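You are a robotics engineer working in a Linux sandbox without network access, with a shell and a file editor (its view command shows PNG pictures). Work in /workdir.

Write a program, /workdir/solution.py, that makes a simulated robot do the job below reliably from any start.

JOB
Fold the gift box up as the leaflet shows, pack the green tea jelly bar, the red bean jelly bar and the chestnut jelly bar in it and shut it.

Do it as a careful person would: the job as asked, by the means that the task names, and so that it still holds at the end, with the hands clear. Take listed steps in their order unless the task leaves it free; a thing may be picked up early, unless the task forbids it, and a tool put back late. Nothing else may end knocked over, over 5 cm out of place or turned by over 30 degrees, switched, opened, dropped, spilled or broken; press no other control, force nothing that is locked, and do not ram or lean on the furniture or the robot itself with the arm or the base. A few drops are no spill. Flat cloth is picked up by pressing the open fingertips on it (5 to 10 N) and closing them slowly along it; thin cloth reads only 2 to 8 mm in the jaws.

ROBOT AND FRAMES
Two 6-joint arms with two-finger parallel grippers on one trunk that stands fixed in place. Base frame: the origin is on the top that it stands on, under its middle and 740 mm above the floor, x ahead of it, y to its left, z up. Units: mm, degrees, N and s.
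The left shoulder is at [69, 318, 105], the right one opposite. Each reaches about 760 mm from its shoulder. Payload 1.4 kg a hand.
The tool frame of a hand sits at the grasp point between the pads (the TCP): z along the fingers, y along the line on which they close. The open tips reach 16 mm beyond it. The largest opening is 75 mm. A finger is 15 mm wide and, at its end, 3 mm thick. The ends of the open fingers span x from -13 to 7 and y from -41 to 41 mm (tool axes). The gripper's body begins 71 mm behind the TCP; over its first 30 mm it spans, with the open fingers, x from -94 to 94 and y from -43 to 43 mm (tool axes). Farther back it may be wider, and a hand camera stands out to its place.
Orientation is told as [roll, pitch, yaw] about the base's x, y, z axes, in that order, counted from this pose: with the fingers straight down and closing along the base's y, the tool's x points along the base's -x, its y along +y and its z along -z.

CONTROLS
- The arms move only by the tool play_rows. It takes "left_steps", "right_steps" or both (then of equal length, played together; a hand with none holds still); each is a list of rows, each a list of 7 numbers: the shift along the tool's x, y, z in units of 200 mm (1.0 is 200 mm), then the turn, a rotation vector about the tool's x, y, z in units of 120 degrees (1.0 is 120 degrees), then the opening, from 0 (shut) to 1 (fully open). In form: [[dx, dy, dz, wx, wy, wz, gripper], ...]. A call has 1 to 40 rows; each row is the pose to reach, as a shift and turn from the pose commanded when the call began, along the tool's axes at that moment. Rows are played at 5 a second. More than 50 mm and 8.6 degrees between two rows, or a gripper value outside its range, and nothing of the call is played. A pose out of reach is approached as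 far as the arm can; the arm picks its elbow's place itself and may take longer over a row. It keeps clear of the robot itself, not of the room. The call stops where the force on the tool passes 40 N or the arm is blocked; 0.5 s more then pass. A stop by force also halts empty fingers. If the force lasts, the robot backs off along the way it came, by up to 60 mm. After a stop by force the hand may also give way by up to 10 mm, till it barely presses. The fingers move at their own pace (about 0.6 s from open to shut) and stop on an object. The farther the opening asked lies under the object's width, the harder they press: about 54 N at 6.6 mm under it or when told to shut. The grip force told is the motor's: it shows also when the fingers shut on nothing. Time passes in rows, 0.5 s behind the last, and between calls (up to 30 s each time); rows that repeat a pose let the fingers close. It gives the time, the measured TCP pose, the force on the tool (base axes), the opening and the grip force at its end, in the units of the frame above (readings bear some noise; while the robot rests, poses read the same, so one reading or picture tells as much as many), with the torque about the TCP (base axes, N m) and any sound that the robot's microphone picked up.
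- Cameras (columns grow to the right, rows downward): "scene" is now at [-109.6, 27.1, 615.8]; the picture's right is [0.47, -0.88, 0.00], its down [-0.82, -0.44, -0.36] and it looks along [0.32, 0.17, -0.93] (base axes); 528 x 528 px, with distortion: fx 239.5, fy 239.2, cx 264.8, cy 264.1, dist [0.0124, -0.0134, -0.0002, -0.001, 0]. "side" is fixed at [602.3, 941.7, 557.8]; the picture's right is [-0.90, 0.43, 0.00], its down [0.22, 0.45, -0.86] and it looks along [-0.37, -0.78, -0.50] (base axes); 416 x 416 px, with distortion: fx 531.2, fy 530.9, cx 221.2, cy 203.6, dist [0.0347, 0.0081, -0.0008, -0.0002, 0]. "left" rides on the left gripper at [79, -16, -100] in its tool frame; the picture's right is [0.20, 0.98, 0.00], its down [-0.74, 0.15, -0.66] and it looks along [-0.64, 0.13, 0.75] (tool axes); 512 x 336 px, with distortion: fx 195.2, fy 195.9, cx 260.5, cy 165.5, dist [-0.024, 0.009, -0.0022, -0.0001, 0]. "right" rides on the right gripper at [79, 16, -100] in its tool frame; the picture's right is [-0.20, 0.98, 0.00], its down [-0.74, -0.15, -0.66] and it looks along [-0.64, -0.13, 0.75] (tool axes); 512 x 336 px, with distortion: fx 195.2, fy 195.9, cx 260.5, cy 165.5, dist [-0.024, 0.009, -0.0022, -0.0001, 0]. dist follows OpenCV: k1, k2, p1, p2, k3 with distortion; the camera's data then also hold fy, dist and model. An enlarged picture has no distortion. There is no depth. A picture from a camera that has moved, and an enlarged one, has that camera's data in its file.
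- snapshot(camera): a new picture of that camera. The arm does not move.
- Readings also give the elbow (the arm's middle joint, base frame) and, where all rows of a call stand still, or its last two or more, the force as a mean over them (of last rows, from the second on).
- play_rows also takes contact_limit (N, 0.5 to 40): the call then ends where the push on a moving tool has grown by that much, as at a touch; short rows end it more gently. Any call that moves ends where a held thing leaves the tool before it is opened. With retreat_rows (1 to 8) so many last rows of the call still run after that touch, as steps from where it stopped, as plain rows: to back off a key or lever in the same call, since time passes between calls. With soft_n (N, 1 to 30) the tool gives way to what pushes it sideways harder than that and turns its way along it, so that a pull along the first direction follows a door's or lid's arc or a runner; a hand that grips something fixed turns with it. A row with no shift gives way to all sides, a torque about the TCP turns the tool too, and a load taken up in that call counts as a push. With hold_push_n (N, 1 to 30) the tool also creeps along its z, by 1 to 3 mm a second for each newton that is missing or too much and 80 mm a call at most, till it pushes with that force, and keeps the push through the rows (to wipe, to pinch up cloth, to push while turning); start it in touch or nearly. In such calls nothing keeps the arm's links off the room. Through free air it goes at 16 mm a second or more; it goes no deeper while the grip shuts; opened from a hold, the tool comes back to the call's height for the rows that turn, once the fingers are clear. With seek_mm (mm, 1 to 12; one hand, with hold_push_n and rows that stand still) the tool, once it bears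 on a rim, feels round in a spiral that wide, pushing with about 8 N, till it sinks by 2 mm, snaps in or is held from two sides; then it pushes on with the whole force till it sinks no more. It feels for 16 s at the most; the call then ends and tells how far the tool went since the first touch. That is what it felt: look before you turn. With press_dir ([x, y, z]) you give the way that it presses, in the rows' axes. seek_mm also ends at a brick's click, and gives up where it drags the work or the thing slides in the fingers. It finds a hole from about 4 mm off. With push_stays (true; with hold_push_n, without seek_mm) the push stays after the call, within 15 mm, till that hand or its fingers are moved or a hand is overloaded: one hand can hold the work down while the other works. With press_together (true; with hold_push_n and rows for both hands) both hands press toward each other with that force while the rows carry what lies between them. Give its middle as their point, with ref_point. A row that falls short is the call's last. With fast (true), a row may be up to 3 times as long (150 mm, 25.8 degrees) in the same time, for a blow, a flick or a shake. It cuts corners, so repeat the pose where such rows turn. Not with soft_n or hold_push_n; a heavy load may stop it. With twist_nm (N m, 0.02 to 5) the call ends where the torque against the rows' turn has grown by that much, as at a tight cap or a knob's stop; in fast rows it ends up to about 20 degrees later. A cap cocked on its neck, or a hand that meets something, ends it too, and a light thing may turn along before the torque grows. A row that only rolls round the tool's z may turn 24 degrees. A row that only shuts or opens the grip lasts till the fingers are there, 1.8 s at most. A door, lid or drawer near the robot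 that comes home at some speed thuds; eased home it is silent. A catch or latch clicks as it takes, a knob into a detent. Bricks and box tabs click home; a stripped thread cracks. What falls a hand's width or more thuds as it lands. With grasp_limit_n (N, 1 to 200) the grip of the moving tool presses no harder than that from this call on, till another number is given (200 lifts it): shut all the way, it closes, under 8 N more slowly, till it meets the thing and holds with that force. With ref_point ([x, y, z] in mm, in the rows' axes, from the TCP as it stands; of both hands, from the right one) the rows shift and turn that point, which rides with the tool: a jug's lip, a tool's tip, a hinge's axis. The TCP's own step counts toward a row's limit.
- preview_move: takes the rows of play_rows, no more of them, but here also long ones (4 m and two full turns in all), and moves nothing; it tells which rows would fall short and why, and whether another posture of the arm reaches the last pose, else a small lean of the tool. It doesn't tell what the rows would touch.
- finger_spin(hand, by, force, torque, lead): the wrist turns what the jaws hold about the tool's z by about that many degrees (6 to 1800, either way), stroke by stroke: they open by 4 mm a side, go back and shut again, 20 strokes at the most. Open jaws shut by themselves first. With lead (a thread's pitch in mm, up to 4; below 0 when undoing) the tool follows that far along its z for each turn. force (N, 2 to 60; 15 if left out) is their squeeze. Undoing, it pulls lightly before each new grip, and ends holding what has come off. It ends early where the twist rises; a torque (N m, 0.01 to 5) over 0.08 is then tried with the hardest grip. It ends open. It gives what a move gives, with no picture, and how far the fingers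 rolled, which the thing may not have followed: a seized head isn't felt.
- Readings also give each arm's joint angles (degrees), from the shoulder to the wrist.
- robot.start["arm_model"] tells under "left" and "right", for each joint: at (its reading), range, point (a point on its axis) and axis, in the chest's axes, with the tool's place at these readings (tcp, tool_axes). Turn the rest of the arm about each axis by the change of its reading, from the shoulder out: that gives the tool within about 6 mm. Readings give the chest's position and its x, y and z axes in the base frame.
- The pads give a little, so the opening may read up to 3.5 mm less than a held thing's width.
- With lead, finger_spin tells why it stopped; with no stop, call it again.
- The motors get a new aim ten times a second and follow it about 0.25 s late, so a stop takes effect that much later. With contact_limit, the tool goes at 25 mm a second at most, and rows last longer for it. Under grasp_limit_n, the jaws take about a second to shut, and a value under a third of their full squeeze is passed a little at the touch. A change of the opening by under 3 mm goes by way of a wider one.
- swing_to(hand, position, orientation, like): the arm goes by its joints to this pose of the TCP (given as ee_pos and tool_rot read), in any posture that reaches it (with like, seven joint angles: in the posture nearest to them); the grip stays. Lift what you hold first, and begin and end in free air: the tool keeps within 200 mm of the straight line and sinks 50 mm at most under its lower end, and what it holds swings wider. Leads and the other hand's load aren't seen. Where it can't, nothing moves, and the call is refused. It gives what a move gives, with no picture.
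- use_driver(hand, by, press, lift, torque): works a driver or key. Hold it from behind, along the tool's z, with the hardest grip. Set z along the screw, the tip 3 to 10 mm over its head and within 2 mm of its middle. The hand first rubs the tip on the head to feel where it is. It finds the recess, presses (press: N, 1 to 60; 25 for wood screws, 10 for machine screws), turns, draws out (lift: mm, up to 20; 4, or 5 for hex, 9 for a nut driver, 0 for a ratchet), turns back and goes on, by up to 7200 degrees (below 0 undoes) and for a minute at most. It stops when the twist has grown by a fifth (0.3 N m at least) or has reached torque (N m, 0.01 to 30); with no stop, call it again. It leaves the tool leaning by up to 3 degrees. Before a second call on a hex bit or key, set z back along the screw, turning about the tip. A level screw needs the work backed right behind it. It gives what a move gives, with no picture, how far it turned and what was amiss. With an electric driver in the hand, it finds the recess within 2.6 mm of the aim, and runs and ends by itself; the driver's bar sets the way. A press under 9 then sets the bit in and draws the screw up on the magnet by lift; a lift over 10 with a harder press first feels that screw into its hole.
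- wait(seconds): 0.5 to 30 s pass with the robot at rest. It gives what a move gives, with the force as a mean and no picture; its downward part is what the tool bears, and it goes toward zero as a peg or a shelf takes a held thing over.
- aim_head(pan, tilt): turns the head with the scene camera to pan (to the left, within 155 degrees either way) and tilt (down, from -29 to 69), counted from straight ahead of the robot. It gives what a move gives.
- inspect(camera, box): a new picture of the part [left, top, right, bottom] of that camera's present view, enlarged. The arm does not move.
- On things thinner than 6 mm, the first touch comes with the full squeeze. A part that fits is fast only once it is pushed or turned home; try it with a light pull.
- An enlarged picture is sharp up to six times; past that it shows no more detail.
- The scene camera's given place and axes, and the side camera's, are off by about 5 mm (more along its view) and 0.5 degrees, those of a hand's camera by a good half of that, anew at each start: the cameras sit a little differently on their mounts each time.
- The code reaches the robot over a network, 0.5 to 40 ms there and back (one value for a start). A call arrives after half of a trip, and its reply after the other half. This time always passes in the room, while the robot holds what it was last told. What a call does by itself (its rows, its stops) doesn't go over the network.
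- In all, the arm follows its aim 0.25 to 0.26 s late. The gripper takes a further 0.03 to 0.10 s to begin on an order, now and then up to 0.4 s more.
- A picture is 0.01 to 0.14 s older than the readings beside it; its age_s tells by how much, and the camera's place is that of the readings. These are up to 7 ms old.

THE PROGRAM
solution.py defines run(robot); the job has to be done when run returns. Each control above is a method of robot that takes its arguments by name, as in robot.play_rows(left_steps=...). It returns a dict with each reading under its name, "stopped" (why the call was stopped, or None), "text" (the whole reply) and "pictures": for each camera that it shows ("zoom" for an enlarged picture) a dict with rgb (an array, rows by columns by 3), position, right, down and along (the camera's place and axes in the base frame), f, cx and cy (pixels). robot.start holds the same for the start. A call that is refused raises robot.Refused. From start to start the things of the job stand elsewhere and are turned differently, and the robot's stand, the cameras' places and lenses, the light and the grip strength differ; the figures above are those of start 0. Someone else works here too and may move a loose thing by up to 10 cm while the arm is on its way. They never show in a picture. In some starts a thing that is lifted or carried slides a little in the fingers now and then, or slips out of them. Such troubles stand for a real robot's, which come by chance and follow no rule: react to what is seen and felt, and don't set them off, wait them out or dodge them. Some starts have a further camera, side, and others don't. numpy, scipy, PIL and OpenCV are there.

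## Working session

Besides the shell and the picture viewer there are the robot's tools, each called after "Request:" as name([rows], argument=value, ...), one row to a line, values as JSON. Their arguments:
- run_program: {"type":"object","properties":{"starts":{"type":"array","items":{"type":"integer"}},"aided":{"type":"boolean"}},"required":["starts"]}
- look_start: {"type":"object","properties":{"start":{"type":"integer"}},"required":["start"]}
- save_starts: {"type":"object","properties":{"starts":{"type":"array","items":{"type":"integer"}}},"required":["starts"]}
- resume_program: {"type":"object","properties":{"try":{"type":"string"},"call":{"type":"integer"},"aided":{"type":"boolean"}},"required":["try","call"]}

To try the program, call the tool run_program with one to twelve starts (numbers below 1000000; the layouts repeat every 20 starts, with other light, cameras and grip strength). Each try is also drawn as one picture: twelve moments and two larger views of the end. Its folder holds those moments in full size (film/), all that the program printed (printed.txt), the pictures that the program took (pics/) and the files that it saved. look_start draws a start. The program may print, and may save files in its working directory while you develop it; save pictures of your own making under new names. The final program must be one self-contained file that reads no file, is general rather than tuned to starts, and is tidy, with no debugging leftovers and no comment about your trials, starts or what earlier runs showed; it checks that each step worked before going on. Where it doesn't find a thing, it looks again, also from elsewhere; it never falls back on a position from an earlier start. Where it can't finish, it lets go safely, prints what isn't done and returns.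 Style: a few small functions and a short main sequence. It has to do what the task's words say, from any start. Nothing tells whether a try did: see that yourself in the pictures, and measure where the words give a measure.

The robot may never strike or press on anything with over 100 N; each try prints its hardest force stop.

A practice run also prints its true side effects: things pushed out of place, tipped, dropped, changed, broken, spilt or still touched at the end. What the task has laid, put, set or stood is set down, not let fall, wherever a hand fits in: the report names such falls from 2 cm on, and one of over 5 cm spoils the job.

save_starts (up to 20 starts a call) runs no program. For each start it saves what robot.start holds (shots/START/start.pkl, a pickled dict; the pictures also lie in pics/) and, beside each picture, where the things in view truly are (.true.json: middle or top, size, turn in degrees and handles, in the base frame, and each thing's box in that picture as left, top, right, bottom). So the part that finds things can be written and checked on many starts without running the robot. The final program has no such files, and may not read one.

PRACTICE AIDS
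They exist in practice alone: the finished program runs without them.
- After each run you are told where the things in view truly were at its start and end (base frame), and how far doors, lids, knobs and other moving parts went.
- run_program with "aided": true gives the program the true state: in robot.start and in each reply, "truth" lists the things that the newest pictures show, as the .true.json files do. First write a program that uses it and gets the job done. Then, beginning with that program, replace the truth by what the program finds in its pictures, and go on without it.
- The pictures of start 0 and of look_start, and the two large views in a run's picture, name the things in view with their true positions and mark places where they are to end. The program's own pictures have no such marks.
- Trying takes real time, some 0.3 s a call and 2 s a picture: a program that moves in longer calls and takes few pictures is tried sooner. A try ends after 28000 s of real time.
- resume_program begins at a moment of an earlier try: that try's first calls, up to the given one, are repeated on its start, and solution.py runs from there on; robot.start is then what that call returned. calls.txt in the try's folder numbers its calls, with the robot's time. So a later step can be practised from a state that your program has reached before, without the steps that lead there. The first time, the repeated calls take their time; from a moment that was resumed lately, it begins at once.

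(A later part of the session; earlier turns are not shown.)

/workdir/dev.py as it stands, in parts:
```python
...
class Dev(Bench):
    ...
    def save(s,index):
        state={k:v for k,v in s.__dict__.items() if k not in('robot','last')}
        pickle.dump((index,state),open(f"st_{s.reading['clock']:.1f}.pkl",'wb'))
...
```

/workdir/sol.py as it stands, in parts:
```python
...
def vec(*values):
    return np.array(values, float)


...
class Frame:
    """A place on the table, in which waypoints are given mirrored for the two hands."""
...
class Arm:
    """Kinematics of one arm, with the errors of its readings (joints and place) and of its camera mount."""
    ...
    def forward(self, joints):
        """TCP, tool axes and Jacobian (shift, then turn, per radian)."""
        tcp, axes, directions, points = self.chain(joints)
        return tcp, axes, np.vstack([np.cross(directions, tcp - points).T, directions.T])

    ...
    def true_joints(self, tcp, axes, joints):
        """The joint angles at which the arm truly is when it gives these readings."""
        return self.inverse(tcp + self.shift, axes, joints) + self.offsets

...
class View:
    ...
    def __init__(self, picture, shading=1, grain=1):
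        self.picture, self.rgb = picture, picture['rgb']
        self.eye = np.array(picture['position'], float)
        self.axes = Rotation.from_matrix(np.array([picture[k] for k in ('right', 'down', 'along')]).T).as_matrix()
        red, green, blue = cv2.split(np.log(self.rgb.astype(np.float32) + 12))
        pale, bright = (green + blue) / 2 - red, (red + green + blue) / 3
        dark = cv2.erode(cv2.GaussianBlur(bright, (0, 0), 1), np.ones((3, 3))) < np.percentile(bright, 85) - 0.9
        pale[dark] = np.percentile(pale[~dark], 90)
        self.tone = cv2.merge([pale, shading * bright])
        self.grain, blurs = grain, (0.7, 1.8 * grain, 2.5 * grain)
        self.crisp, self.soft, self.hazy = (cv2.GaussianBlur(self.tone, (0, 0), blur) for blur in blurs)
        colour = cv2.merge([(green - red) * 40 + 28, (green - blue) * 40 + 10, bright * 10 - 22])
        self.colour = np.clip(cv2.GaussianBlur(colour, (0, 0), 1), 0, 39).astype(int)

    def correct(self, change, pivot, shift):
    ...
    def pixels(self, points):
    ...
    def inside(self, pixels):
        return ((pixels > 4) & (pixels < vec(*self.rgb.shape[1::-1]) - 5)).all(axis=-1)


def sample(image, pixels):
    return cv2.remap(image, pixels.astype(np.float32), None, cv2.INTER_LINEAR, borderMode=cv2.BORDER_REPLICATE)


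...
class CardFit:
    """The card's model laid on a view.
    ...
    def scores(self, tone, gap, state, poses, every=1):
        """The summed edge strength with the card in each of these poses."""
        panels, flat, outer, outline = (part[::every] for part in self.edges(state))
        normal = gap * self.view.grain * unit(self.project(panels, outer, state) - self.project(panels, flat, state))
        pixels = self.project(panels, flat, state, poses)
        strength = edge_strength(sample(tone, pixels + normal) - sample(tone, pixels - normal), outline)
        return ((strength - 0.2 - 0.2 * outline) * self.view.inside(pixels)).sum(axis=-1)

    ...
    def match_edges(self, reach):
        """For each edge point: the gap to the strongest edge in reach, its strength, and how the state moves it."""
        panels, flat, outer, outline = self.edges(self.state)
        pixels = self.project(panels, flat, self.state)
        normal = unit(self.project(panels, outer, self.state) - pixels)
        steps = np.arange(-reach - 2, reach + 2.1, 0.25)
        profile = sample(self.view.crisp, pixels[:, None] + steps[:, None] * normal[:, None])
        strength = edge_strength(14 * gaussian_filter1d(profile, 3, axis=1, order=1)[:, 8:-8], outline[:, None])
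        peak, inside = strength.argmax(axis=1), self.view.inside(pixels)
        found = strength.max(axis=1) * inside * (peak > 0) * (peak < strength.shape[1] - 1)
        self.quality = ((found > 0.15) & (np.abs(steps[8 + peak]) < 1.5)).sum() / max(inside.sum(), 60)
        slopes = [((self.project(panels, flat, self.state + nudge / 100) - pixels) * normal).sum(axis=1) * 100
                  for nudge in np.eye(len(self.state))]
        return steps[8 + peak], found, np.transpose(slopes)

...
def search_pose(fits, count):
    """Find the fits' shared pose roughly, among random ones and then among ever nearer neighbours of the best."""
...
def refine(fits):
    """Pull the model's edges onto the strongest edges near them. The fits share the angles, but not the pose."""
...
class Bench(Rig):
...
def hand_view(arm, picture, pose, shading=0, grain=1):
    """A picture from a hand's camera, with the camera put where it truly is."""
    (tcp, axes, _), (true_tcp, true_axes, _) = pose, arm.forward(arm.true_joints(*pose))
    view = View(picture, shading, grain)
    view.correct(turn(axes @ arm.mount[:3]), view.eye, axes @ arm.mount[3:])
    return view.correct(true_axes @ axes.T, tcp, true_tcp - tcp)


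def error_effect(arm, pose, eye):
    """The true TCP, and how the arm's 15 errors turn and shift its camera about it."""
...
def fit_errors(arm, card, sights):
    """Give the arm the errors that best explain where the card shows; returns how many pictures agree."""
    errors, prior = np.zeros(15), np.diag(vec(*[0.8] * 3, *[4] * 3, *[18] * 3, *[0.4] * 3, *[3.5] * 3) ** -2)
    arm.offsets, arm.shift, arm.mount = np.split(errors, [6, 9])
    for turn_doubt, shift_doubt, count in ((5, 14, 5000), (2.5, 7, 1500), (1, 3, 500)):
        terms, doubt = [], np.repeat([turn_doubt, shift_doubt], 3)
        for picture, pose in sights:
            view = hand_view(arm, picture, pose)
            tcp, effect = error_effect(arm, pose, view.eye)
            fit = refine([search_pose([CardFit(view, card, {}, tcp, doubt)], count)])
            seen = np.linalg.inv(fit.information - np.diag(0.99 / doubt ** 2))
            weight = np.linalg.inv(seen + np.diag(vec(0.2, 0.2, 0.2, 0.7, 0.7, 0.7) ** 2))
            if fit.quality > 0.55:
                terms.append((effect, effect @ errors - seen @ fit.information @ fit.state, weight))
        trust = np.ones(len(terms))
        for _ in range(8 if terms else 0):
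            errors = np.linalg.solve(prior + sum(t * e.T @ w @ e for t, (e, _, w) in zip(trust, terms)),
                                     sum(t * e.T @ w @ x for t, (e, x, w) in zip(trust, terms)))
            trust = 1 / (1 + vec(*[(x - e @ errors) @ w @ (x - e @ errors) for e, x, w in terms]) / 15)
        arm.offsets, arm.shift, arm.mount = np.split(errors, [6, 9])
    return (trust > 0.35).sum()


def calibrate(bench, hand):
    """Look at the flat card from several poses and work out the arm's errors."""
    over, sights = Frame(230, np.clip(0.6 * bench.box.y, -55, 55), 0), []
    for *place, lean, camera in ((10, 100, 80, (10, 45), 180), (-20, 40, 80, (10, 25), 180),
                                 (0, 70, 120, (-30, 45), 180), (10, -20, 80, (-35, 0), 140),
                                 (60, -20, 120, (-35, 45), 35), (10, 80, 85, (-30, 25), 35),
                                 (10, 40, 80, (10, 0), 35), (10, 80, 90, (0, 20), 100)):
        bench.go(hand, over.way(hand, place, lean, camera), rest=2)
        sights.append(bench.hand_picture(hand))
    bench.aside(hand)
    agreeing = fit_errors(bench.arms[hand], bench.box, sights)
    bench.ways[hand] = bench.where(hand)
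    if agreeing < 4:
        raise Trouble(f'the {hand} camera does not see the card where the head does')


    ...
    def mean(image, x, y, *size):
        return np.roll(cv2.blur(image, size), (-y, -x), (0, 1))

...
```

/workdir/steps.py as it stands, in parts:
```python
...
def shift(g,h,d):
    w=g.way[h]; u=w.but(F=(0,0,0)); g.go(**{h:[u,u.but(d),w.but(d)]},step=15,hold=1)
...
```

```bash
cd /workdir; ls runs/090_start91 runs/090_start91/film | head -50
```

```text
runs/090_start91:
calls.txt
film
film.png
pics
printed.txt
solution.py

runs/090_start91/film:
00_0s.png
01_21s.png
02_62s.png
03_90s.png
04_151s.png
05_194s.png
06_307s.png
07_385s.png
08_546s.png
09_673s.png
10_893s.png
11_960s.png
```

```bash
cd /workdir; cat tail.py; cat ed.py; cat mk.sh; ls runs/093_start90 runs/093_start90/pics
```

```text
import pickle as _pickle
_see_to, _look, _call = see_to, Bench.look, Rig.call
def _c(s, control, **kw):
    s.n = getattr(s, 'n', 0) + 1
    r = _call(s, control, **kw)
    if r['stopped']: print(f' !#{s.n}', r['stopped'][:70])
    return r
def _l(s, expected=(), hands=()):
    try: _look(s, expected, hands)
    except Trouble: print(f' #{s.n} look FAILED'); raise
    print(f' ({s.box.x:.0f},{s.box.y:.0f},{s.box.yaw:.0f})', *[f'{s.angles[n]:.0f}' for n in ('front', 'back', 'lid')], *[f'={s.angles[n]:.0f}' for n in expected], end='')
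def see_to(b, *step):
    state = {k: v for k, v in vars(b).items() if k != 'robot'}
    state.update({k: (v.x, v.y, v.yaw) for k, v in state.items() if isinstance(v, Frame)}, ways={h: vars(w) for h, w in b.ways.items()}, arms={h: vars(a) for h, a in b.arms.items()})
    i = [s[0] for s in STEPS].index(step[0])
    _pickle.dump((i, state), open(f"st_{b.reading['clock']:.1f}.pkl", 'wb'))
    print(f'\n{i}@{b.n}', end='')
    _see_to(b, *step)
Bench.look, Rig.call = _l, _c

import sys as _sys
def _c2(s, control, **kw):
    r = _c(s, control, **kw)
    if r.get('truth'):
        f, names = _sys._getframe(1), []
        while f and len(names) < 2:
            if f.f_code.co_name not in ('play', 'move', 'go', 'call', 'zoom', '<genexpr>', '<listcomp>'): names.append(f'{f.f_code.co_name}:{f.f_lineno}')
            f = f.f_back
        with open('truth.pkl', 'ab') as o:
            _pickle.dump((s.n, control, names, r['truth'], {k: v for k, v in r.items() if k not in ('pictures', 'truth', 'arm_model')}, {h: (s.where(h).point, s.where(h).axes) for h in HANDS}), o)
    return r
Rig.call = _c2

_run, _STOP, _SRC = run, 11, '087_start99'
def run(robot):
    import glob
    c = robot.start['clock']
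    if c < 0.5: return _run(robot)
    clock = lambda f: float(f.split('st_')[-1][:-4])
    fs = sorted((f for f in glob.glob(f'/workdir/runs/{_SRC}/st_*.pkl') if clock(f) < c + .6), key=clock)
    index, state = _pickle.load(open(fs[-1], 'rb')); b = Bench.__new__(Bench); print('from', fs[-1], len(fs))
    state.update({k: Frame(*state[k]) for k in ('box', 'tray', 'tray_home') if state[k] is not None}); state['ways'] = {h: Way(**w) for h, w in state['ways'].items()}
    for h, a in state['arms'].items(): state['arms'][h] = Arm.__new__(Arm); state['arms'][h].__dict__.update(a)
    b.__dict__.update(state); b.robot = robot
    if abs(clock(fs[-1]) - c) > .6:
        b.reading.update(robot.start); b.settle(); survey(b, STEPS[index][3])
    for step in STEPS[index:_STOP]:
        try: see_to(b, *step)
        except Trouble as e: print('GIVE UP', e); return
    print('done')

_fe = fit_errors
def fit_errors(arm, card, sights):
    n = _fe(arm, card, sights); print(' cal', arm.offsets.round(1), arm.shift.round(), n)
    _pickle.dump(({**vars(arm)}, (card.x, card.y, card.yaw), sights), open(f'cal{int(arm.joint_points[0,1]>0)}.pkl', 'wb')); return n
STEPS = STEPS[:_STOP]
def sub(f,a,b,n=1):
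    s=open('/workdir/src/'+f).read(); assert s.count(a)>=1,(f,a); assert n==0 or s.count(a)==n,(f,a,s.count(a)); open('/workdir/src/'+f,'w').write(s.replace(a,b))
def cut(f,a,b,new):
    s=open('/workdir/src/'+f).read(); i=s.index(a); j=s.index(b,i) if b else len(s); open('/workdir/src/'+f,'w').write(s[:i]+new+s[j:])
#!/bin/sh
cd /workdir; cat src/*.py > sol.py
runs/093_start90:
cal0.pkl
cal1.pkl
calls.txt
film
film.png
pics
printed.txt
solution.py
st_1.4.pkl
truth.pkl

runs/093_start90/pics:
000_left.json
000_left.png
000_right.json
000_right.png
000_scene.json
000_scene.png
000_side.json
000_side.png
002_scene.json
002_scene.png
004_zoom.json
004_zoom.png
005_zoom.json
005_zoom.png
008_zoom.json
008_zoom.png
011_zoom.json
011_zoom.png
013_left.json
013_left.png
016_left.json
016_left.png
018_left.json
018_left.png
021_left.json
021_left.png
023_left.json
023_left.png
026_left.json
026_left.png
028_left.json
028_left.png
031_left.json
031_left.png
035_right.json
035_right.png
037_right.json
037_right.png
039_right.json
039_right.png
042_right.json
042_right.png
044_right.json
044_right.png
047_right.json
047_right.png
049_right.json
049_right.png
052_right.json
052_right.png
063_zoom.json
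063_zoom.png
065_zoom.json
065_zoom.png
066_zoom.json
066_zoom.png
069_zoom.json
069_zoom.png
072_zoom.json
072_zoom.png
074_left.json
074_left.png
077_left.json
077_left.png
079_left.json
079_left.png
082_left.json
082_left.png
084_left.json
084_left.png
086_left.json
086_left.png
089_left.json
089_left.png
091_left.json
091_left.png
096_right.json
096_right.png
098_right.json
098_right.png
100_right.json
100_right.png
103_right.json
103_right.png
105_right.json
105_right.png
107_right.json
107_right.png
118_zoom.json
118_zoom.png
120_zoom.json
120_zoom.png
121_zoom.json
121_zoom.png
124_zoom.json
124_zoom.png
126_zoom.json
126_zoom.png
128_left.json
128_left.png
131_left.json
131_left.png
133_left.json
133_left.png
135_left.json
135_left.png
138_left.json
138_left.png
140_left.json
140_left.png
142_left.json
142_left.png
144_left.json
144_left.png
149_right.json
149_right.png
151_right.json
151_right.png
153_right.json
153_right.png
155_right.json
155_right.png
158_right.json
158_right.png
160_right.json
160_right.png
170_zoom.json
170_zoom.png
```

```bash
cd /workdir; python3 -c "
from PIL import Image
import glob
ims=[]
for s in (91,92,93,94,95,96,97,98,159):
    f=sorted(glob.glob(f'runs/090_start{s}/pics/*_zoom.png'))[-1]
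    im=Image.open(f).convert('RGB'); w,h=im.size
    ims.append(im.crop((w//4,h//4,3*w//4,3*h//4)).resize((330,330)))
W=Image.new('RGB',(990,990))
for i,im in enumerate(ims): W.paste(im,(330*(i%3),330*(i//3)))
W.save('tmp/ends090.png')
fs=sorted(glob.glob('runs/093_start90/pics/*_right.png'))[1:9]
W=Image.new('RGB',(512*3,336*3))
for i,f in enumerate(fs): W.paste(Image.open(f).convert('RGB'),(512*(i%3),336*(i//3)))
W.paste(Image.open('runs/093_start90/pics/016_left.png').convert('RGB'),(1024,672))
W.save('tmp/over90.png')
"
```

```text
(no output)
```

View /workdir/tmp/ends090.png

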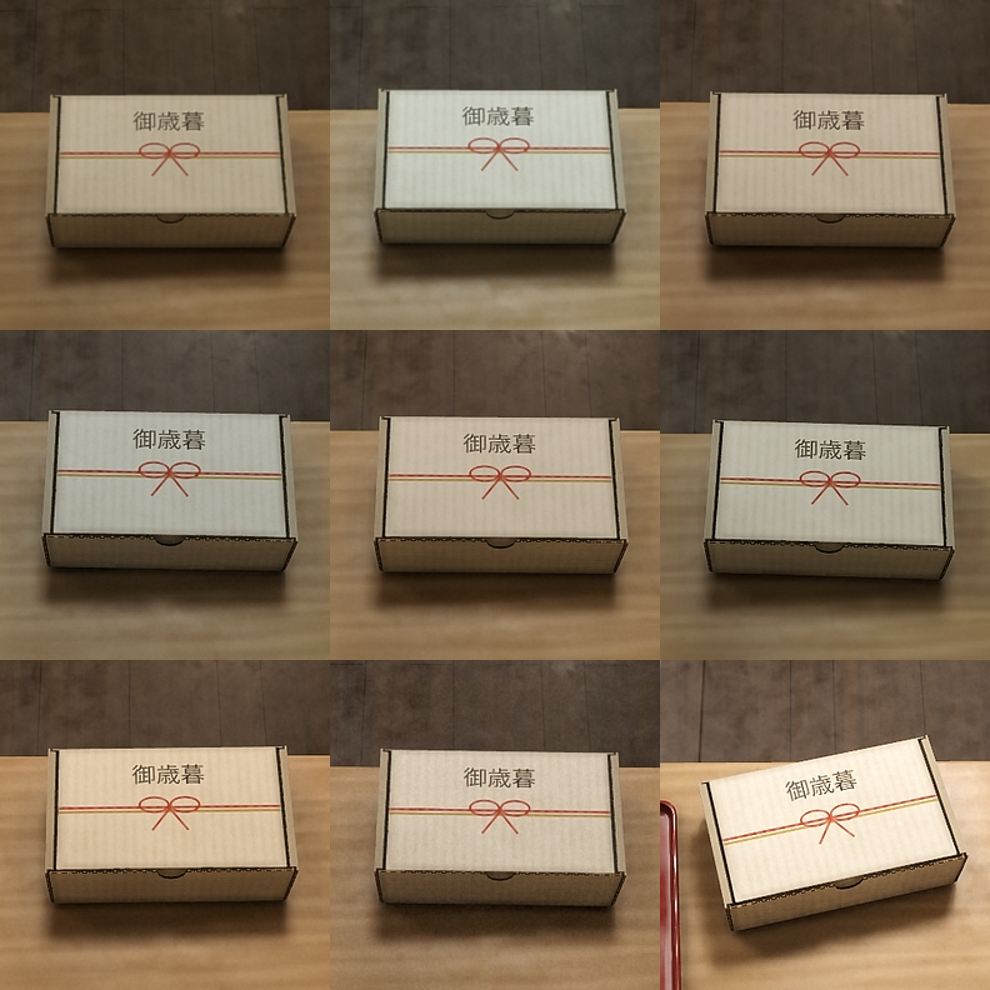

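View /workdir/tmp/over90.png

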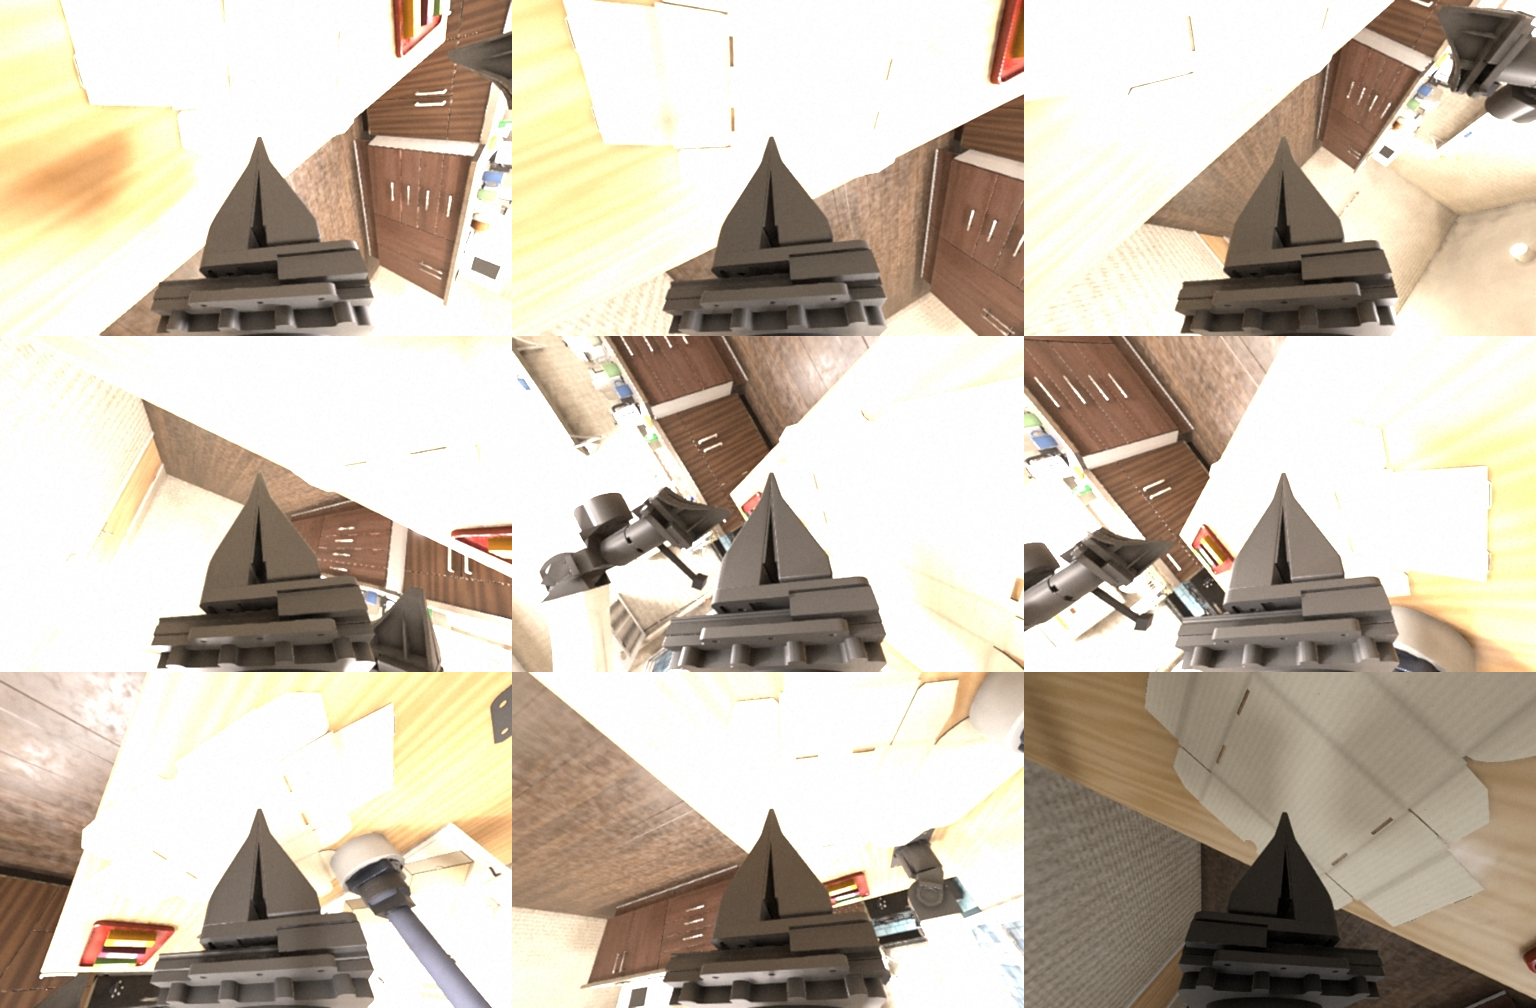

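```bash
cd /workdir; ls runs/*/cal0.pkl | wc -l; ls runs/*/cal0.pkl | tr '\n' ' '; nproc; cat runs/093_start90/printed.txt | head -20; python3 - <<'E'
from PIL import Image
import glob, numpy as np
rows=[]
for f in glob.glob('runs/0[6-9]*/pics/000_right.png')+glob.glob('runs/0[6-9]*/pics/000_left.png'):
    d=f.rsplit('/',1)[0]; hand=f.split('_')[-1][:-4]
    fs=sorted(glob.glob(f'{d}/*_{hand}.png'))[1:9]
    if len(fs)<8: continue
    w=np.mean([(np.array(Image.open(g).convert('RGB')).min(axis=2)>245).mean() for g in fs[:3]])
    rows.append((w,d.split('/')[1],hand,np.array(Image.open(f).convert('L')).mean()))
for r in sorted(rows)[::-1][:14]: print(r)
print(len(rows))
E
```

```text
30
runs/062_start10/cal0.pkl runs/062_start16/cal0.pkl runs/062_start3/cal0.pkl runs/062_start7/cal0.pkl runs/066_start20/cal0.pkl runs/066_start22/cal0.pkl runs/066_start25/cal0.pkl runs/066_start27/cal0.pkl runs/072_start42/cal0.pkl runs/072_start44/cal0.pkl runs/072_start49/cal0.pkl runs/072_start51/cal0.pkl runs/072_start53/cal0.pkl runs/072_start56/cal0.pkl runs/073_start41/cal0.pkl runs/073_start42/cal0.pkl runs/073_start44/cal0.pkl runs/073_start46/cal0.pkl runs/073_start48/cal0.pkl runs/073_start50/cal0.pkl runs/073_start54/cal0.pkl runs/074_start43/cal0.pkl runs/074_start45/cal0.pkl runs/074_start47/cal0.pkl runs/074_start48/cal0.pkl runs/074_start50/cal0.pkl runs/074_start59/cal0.pkl runs/093_start90/cal0.pkl runs/093_start91/cal0.pkl runs/093_start92/cal0.pkl 2

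0@2 cal [-0.5  0.1  0.2 -0.7  2.3 -0.1] [-15.   2.  -2.] 7
 cal [-0.1 -0.1  0.2 -6.   0.1 12.5] [-24.   6. -58.] 1
 (200,79,158) -0 -1 1Trying to find the card and the tray: the right camera does not see the card where the head does
 cal [-0.1 -0.   0.7 -1.   2.3  0.3] [-13.   3.  -0.] 7
 (200,79,158) -0 -1 1Trying to find the card and the tray: a pose was out of reach
 cal [-0.2  0.   0.6 -1.   2.3  0.2] [-13.   3.   0.] 7
 (200,79,158) -0 -1 1Trying to find the card and the tray: a pose was out of reach
Giving up (it has failed three times). Not done: find the card and the tray, push the tray out of the way, fold the front wall, turn the card round, fold the back wall, fold the left ears, fold the right ears, lock the right side, lock the left side, fetch the tray, pack the green tea bar
(np.float64(0.39411853608630953), '090_start90', 'right', np.float64(217.57193429129464))
(np.float64(0.3678947327628968), '093_start90', 'right', np.float64(217.57192847842262))
(np.float64(0.017628503224206348), '072_start56', 'right', np.float64(117.50984700520833))
(np.float64(0.007184709821428572), '061_start9', 'right', np.float64(105.94374302455357))
(np.float64(0.006008572048611111), '073_start42', 'right', np.float64(121.72258649553571))
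(np.float64(0.005915566096230159), '073_start44', 'right', np.float64(103.71006556919643))
(np.float64(0.005900065104166667), '072_start44', 'right', np.float64(103.71006556919643))
(np.float64(0.005644298735119048), '073_start46', 'right', np.float64(113.51925223214286))
(np.float64(0.005531916542658729), '072_start42', 'right', np.float64(121.72259230840774))
(np.float64(0.004853748139880952), '073_start54', 'right', np.float64(111.98356119791667))
(np.float64(0.0038093687996031745), '085_start74', 'right', np.float64(112.57587541852679))
(np.float64(0.0037551153273809525), '072_start49', 'right', np.float64(123.99561709449405))
(np.float64(0.0037008618551587305), '060_start19', 'left', np.float64(107.56649925595238))
(np.float64(0.003563290550595238), '072_start53', 'right', np.float64(123.95309012276786))
153
```

View /workdir/runs/093_start90/pics/000_right.png

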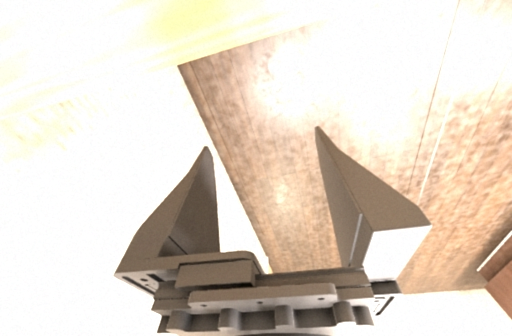

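```bash
cd /workdir; cat > over.py <<'E'
import sys, pickle, importlib, numpy as np, cv2, time
S = importlib.import_module(sys.argv[1])
def load(f):
    a, card, sights = pickle.load(open(f, 'rb'))
    arm = S.Arm.__new__(S.Arm); arm.__dict__.update(a); arm.camera = S.vec(91,16,-128)
    return arm, S.Frame(*card), sights
def brighten(sights):
    out = []
    base = np.mean([np.percentile(p['rgb'][..., 2], 80) for p, _ in sights])
    for gain in np.arange(1, 5, 0.05):
        if np.mean([((p['rgb'].min(axis=2) * gain) > 245).mean() for p, _ in sights[:3]]) > float(sys.argv[2]): break
    rng = np.random.default_rng(0)
    for p, pose in sights:
        rgb = np.clip(np.clip(p['rgb'] * gain, 0, 255) + rng.normal(size=p['rgb'].shape) * 1.5, 0, 255).astype(np.uint8)
        out.append(({**p, 'rgb': rgb}, pose))
    return out, gain
def tips(arm, sights):
    r = []
    for _, pose in sights:
        tcp, axes, _ = arm.forward(arm.true_joints(*pose)); r.append(tcp + axes @ S.FINGERTIP)
    return np.array(r)
if __name__ == '__main__':
    for run in sys.argv[3:]:
        arm, card, sights = load(f'runs/{run}/cal0.pkl')
        t = time.time()
        if run != '093_start90':
            ref = tips(arm, sights); o = arm.offsets.copy()
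            if float(sys.argv[2]) > 0: sights, gain = brighten(sights)
            else: gain = 1
            n = S.fit_errors(arm, card, sights)
            d = tips(arm, sights) - ref
            print(run, f'gain {gain:.1f} n {n} err mean {np.linalg.norm(d,axis=1).mean():.1f} max {np.linalg.norm(d,axis=1).max():.1f}', d.mean(axis=0).round(1), f'{time.time()-t:.0f}s', flush=True)
        else:
            n = S.fit_errors(arm, card, sights); print(run, n, arm.offsets.round(1), arm.shift.round(), arm.mount.round(1), flush=True)
E
python3 - <<'E'
import sys; sys.argv=['x','sol','0.39']
import over, numpy as np
from PIL import Image
arm,card,s=over.load('runs/073_start50/cal0.pkl')
b,g=over.brighten(s); print(g)
W=Image.new('RGB',(512*4,336*2))
for i,(p,_) in enumerate(b): W.paste(Image.fromarray(p['rgb']),(512*(i%4),336*(i//4)))
W.resize((1536,504)).save('tmp/sim_over.png')
E
python3 over.py sol 0.39 093_start90 073_start50 073_start44 093_start91
```

```text
093_start90 1 [-0.1 -0.1  0.2 -6.   0.1 12.5] [-24.   6. -58.] [-0.1 -0.   0.2  1.5 -1.6  0.8]Traceback (most recent call last):
  File "<stdin>", line 4, in <module>
  File "/workdir/over.py", line 5, in load
    arm = S.Arm.__new__(S.Arm); arm.__dict__.update(a); arm.camera = S.vec(91,16,-128)
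                                ~~~~~~~~~~~~~~~~~~~^^^
TypeError: 'Arm' object is not iterable
Traceback (most recent call last):
  File "/workdir/over.py", line 24, in <module>
    arm, card, sights = load(f'runs/{run}/cal0.pkl')
                        ~~~~^^^^^^^^^^^^^^^^^^^^^^^^
  File "/workdir/over.py", line 5, in load
    arm = S.Arm.__new__(S.Arm); arm.__dict__.update(a); arm.camera = S.vec(91,16,-128)
                                ~~~~~~~~~~~~~~~~~~~^^^
TypeError: 'Arm' object is not iterable
```

View /workdir/tmp/sim_over.png

```text
The path /workdir/tmp/sim_over.png does not exist. Please provide a valid path.
```

```bash
cd /workdir; python3 - <<'E'
s=open('over.py').read()
s=s.replace("""    a, card, sights = pickle.load(open(f, 'rb'))
""","""    class U(pickle.Unpickler):
        def find_class(self, m, n):
            return type(n, (), {}) if n in ('Arm', 'Frame') else super().find_class(m, n)
    a, card, sights = U(open(f, 'rb')).load()
    if not isinstance(a, dict): a = vars(a)
    if not isinstance(card, tuple): card = card.x, card.y, card.yaw
""")
open('over.py','w').write(s)
E
python3 - <<'E'
import sys; sys.argv=['x','sol','0.39']
import over, numpy as np
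from PIL import Image
arm,card,s=over.load('runs/073_start50/cal0.pkl')
b,g=over.brighten(s); print(g)
W=Image.new('RGB',(512*4,336*2))
for i,(p,_) in enumerate(b): W.paste(Image.fromarray(p['rgb']),(512*(i%4),336*(i//4)))
W.resize((1536,504)).save('tmp/sim_over.png')
E
python3 over.py sol 0.39 073_start50 073_start44 093_start91
```

```text
2.450000000000001
073_start50 gain 2.5 n 1 err mean 24.8 max 30.6 [-16.9 -16.4  -2.1] 8s
073_start44 gain 2.4 n 1 err mean 5.0 max 6.4 [-0.9  2.4  4.2] 7s
093_start91 gain 2.7 n 1 err mean 3.2 max 4.0 [0.6 2.9 0.3] 8s
```

View /workdir/tmp/sim_over.png

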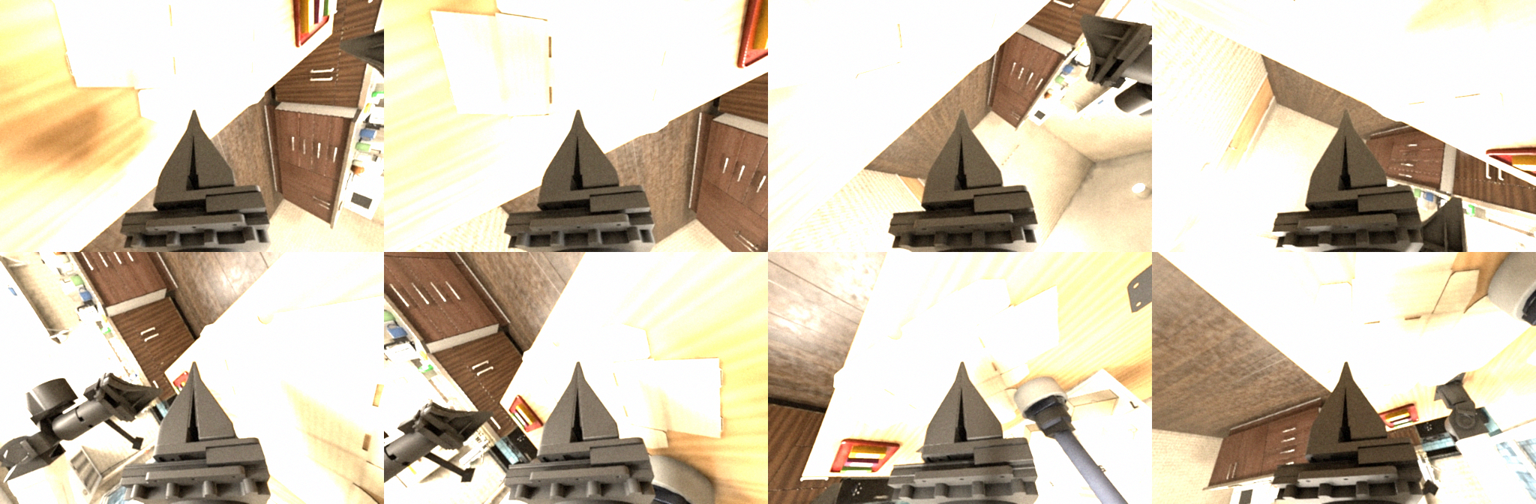

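```bash
cd /workdir; cp -r src tmp/src_090; python3 - <<'E'
s=open('sol.py').read()
a="""        self.colour = np.clip(cv2.GaussianBlur(colour, (0, 0), 1), 0, 39).astype(int)
"""
s=s.replace(a,a+"""        self.glare = np.float32(cv2.erode(cv2.blur(self.rgb[..., 2], (3, 3)), np.ones((9, 9))) > 243)
""")
a="""        return ((pixels > 4) & (pixels < vec(*self.rgb.shape[1::-1]) - 5)).all(axis=-1)
"""
s=s.replace(a,a+"""
    def legible(self, pixels):
        return self.inside(pixels) & (sample(self.glare, pixels.reshape(-1, *pixels.shape[-2:])) < 0.5).reshape(pixels.shape[:-1])
""")
s=s.replace("* self.view.inside(pixels)).sum(axis=-1)","* self.view.legible(pixels)).sum(axis=-1)")
s=s.replace("strength.argmax(axis=1), self.view.inside(pixels)","strength.argmax(axis=1), self.view.legible(pixels)")
s=s.replace("            if fit.quality > 0.55:\n","            print(f'{fit.quality:.2f}/{fit.n}', end=' ' if pose is not sights[-1][1] else '\\n')\n            if fit.quality > 0.55:\n")
s=s.replace("        slopes = [((self","        self.n = inside.sum()\n        slopes = [((self")
open('v1.py','w').write(s)
E
python3 over.py v1 0.39 093_start90 073_start50 073_start44 093_start91 074_start45;  python3 over.py v1 0 073_start50
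```

```text
0.63/91 0.58/120 0.28/57 0.53/75 0.51/124 0.45/144 0.49/259 0.21/174
0.64/90 0.60/119 0.30/51 0.40/67 0.63/114 0.47/180 0.48/259 0.40/145
0.64/90 0.60/119 0.31/67 0.40/49 0.60/123 0.48/180 0.60/334 0.44/147
093_start90 4 [0.6 0.5 0.6 2.3 0.6 3.6] [ 7.  3. -6.] [ 0.2 -0.  -0.  -2.5  1.4 -1.6]
0.69/94 0.69/113 0.31/84 0.56/77 0.36/134 0.59/189 0.37/187 0.29/114
0.71/93 0.69/112 0.69/61 0.65/77 0.66/100 0.58/190 0.63/303 0.48/161
0.70/94 0.69/112 0.35/47 0.38/41 0.64/118 0.57/189 0.63/302 0.60/171
073_start50 gain 2.5 n 6 err mean 1.8 max 2.3 [ 0.4  0.7 -1.6] 7s
0.57/121 0.32/125 0.68/78 0.67/76 0.62/102 0.48/248 0.71/312 0.58/181
0.55/122 0.51/130 0.68/76 0.64/76 0.62/156 0.48/248 0.71/312 0.58/180
0.54/112 0.59/125 0.45/46 0.25/38 0.58/156 0.47/253 0.71/312 0.60/182
073_start44 gain 2.4 n 4 err mean 4.3 max 4.8 [-0.5  0.8 -4.2] 7s
0.45/101 0.43/145 0.68/75 0.58/78 0.41/142 0.29/219 0.34/256 0.69/207
0.36/147 0.37/147 0.59/75 0.68/72 0.26/107 0.24/281 0.26/191 0.35/144
0.25/105 0.14/146 0.59/75 0.66/74 0.24/141 0.24/278 0.23/180 0.17/143
093_start91 gain 2.7 n 2 err mean 63.5 max 71.9 [-28.   52.3  21.7] 8s
0.52/66 0.72/99 0.65/80 0.69/68 0.55/82 0.30/244 0.61/318 0.42/106
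0.78/74 0.73/99 0.59/85 0.70/70 0.43/94 0.46/240 0.61/318 0.50/114
0.65/74 0.69/99 0.51/77 0.68/73 0.32/54 0.39/132 0.61/316 0.36/81
074_start45 gain 2.2 n 2 err mean 20.2 max 23.1 [  0.6   2.  -19.9] 7s
0.88/183 0.86/215 0.91/109 0.83/109 0.83/153 0.62/236 0.72/351 0.67/205
0.88/183 0.86/215 0.91/109 0.83/108 0.82/153 0.63/234 0.72/351 0.67/205
0.88/183 0.86/215 0.91/110 0.83/110 0.83/153 0.63/236 0.72/351 0.67/205
073_start50 gain 1.0 n 8 err mean 0.2 max 0.3 [-0.   0.1  0.2] 8s
```

```bash
cd /workdir; python3 - <<'E'
s=open('v1.py').read()
i=s.index('def fit_errors'); j=s.index('def calibrate')
new='''def search_errors(arm, card, sights):
    """The arm's errors roughly: among random ones, then among ever nearer neighbours of the best."""
    views = [hand_view(arm, picture, pose) for picture, pose in sights]
    effects = [error_effect(arm, pose, view.eye) for (_, pose), view in zip(sights, views)]
    fits = [CardFit(view, card, {}, tcp, np.ones(6)) for view, (tcp, _) in zip(views, effects)]
    random = np.random.default_rng(0)
    tries = random.normal(size=(COUNT, 15)) * ERROR_SPREAD * 0.8
    for shrink in 0.5 * 0.75 ** np.arange(10):
        scores = np.concatenate([sum(fit.scores(fit.view.hazy, 3.5, fit.state, -part @ effect.T, 2)
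                                     for fit, (_, effect) in zip(fits, effects))
                                 for part in np.array_split(tries, len(tries) // 2000 + 1)])
        scores -= ((tries / ERROR_SPREAD) ** 2).sum(axis=1) / 4
        best = tries[np.argsort(-scores)[:20]]
        tries = np.vstack([best, best[random.integers(20, size=600)] + random.normal(size=(600, 15)) * ERROR_SPREAD * shrink])
    return best[0]

import os
COUNT = int(os.environ.get('COUNT', 6000)); QUAL = float(os.environ.get('QUAL', 0.45))
ERROR_SPREAD = vec(*[0.8] * 3, *[4] * 3, *[18] * 3, *[0.4] * 3, *[3.5] * 3)

def fit_errors(arm, card, sights):
    """Give the arm the errors that best explain where the card shows; returns how many pictures agree."""
    prior = np.diag(ERROR_SPREAD ** -2)
    arm.offsets, arm.shift, arm.mount = np.split(np.zeros(15), [6, 9])
    errors = search_errors(arm, card, sights)
    arm.offsets, arm.shift, arm.mount = np.split(errors, [6, 9])
    for turn_doubt, shift_doubt, count in ((1.5, 4, 600), (1, 3, 500), (0.5, 1.5, 200)):
        terms, doubt = [], np.repeat([turn_doubt, shift_doubt], 3)
        for picture, pose in sights:
            view = hand_view(arm, picture, pose)
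            tcp, effect = error_effect(arm, pose, view.eye)
            fit = refine([search_pose([CardFit(view, card, {}, tcp, doubt)], count)])
            seen = np.linalg.inv(fit.information - np.diag(0.99 / doubt ** 2))
            weight = np.linalg.inv(seen + np.diag(vec(0.2, 0.2, 0.2, 0.7, 0.7, 0.7) ** 2))
            if count == 200: print(f'{fit.quality:.2f}/{fit.n}', end=' ' if pose is not sights[-1][1] else '\\n')
            if fit.quality > QUAL:
                terms.append((effect, effect @ errors - seen @ fit.information @ fit.state, weight))
        trust = np.ones(len(terms))
        for _ in range(8 if terms else 0):
            errors = np.linalg.solve(prior + sum(t * e.T @ w @ e for t, (e, _, w) in zip(trust, terms)),
                                     sum(t * e.T @ w @ x for t, (e, x, w) in zip(trust, terms)))
            trust = 1 / (1 + vec(*[(x - e @ errors) @ w @ (x - e @ errors) for e, x, w in terms]) / 15)
        arm.offsets, arm.shift, arm.mount = np.split(errors, [6, 9])
    return (trust > 0.35).sum()


'''
open('v2.py','w').write(s[:i]+new+s[j:])
E
export OMP_NUM_THREADS=1 OPENBLAS_NUM_THREADS=1
(python3 over.py v2 0.39 093_start90 073_start50 073_start44 093_start91 074_start45 093_start92 074_start59 > tmp/o1.txt &  python3 over.py v2 0 073_start50 062_start16 093_start91 074_start45 093_start92 074_start59 > tmp/o2.txt; wait); cat tmp/o1.txt tmp/o2.txt
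```

```text
0.64/90 0.60/119 0.43/65 0.42/49 0.58/125 0.47/181 0.61/332 0.51/159
093_start90 6 [0.8 0.3 0.7 2.6 0.6 3.6] [ 9.  3. -7.] [ 0.3 -0.1 -0.  -2.2  1.4 -0.8]
0.71/93 0.69/113 0.37/48 0.38/41 0.65/120 0.58/194 0.63/301 0.61/171
073_start50 gain 2.5 n 6 err mean 1.8 max 2.2 [ 0.3  0.7 -1.6] 10s
0.56/113 0.46/127 0.47/47 0.22/35 0.58/156 0.50/255 0.71/312 0.64/187
073_start44 gain 2.4 n 7 err mean 3.9 max 6.2 [ 0.7  1.4 -3.3] 11s
0.10/50 0.05/33 0.00/4 0.13/25 0.03/8 0.47/91 0.21/151 0.02/31
093_start91 gain 2.7 n 1 err mean 113.9 max 121.3 [16.9 97.7 48.7] 12s
0.76/75 0.69/99 0.40/39 0.42/33 0.56/111 0.46/241 0.61/319 0.53/116
074_start45 gain 2.2 n 5 err mean 3.4 max 4.8 [ 0.6  0.9 -3.1] 11s
0.38/58 0.14/76 0.08/23 0.61/85 0.21/72 0.21/153 0.27/216 0.08/42
093_start92 gain 2.5 n 1 err mean 11.2 max 15.9 [-0.7 -7.   5.5] 11s
0.47/30 0.81/69 0.20/49 0.53/44 0.78/116 0.29/166 0.66/255 0.77/119
074_start59 gain 2.6 n 6 err mean 4.8 max 5.6 [ 0.3  2.  -4.3] 11s
0.88/183 0.86/215 0.91/111 0.82/112 0.83/156 0.63/240 0.72/350 0.67/204
073_start50 gain 1.0 n 8 err mean 0.1 max 0.1 [ 0.  0. -0.] 8s
0.81/112 0.79/209 0.90/105 0.95/120 0.74/221 0.56/361 0.76/353 0.68/171
062_start16 gain 1.0 n 8 err mean 0.1 max 0.3 [-0. -0.  0.] 9s
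0.82/165 0.81/189 0.88/121 0.93/115 0.45/194 0.56/318 0.63/338 0.65/231
093_start91 gain 1.0 n 7 err mean 0.0 max 0.1 [ 0. -0.  0.] 10s
0.90/156 0.87/182 0.94/98 0.90/105 0.84/177 0.54/317 0.65/349 0.65/167
074_start45 gain 1.0 n 8 err mean 0.5 max 0.7 [ 0.3 -0.2  0.3] 10s
0.78/153 0.76/196 0.76/100 0.85/132 0.65/198 0.53/350 0.70/336 0.65/164
093_start92 gain 1.0 n 8 err mean 0.8 max 1.1 [ 0.6 -0.5  0.1] 11s
0.93/111 0.86/124 1.00/75 0.99/75 0.83/116 0.30/174 0.65/255 0.81/153
074_start59 gain 1.0 n 7 err mean 0.7 max 0.9 [ 0.2 -0.2 -0.6] 10s
```

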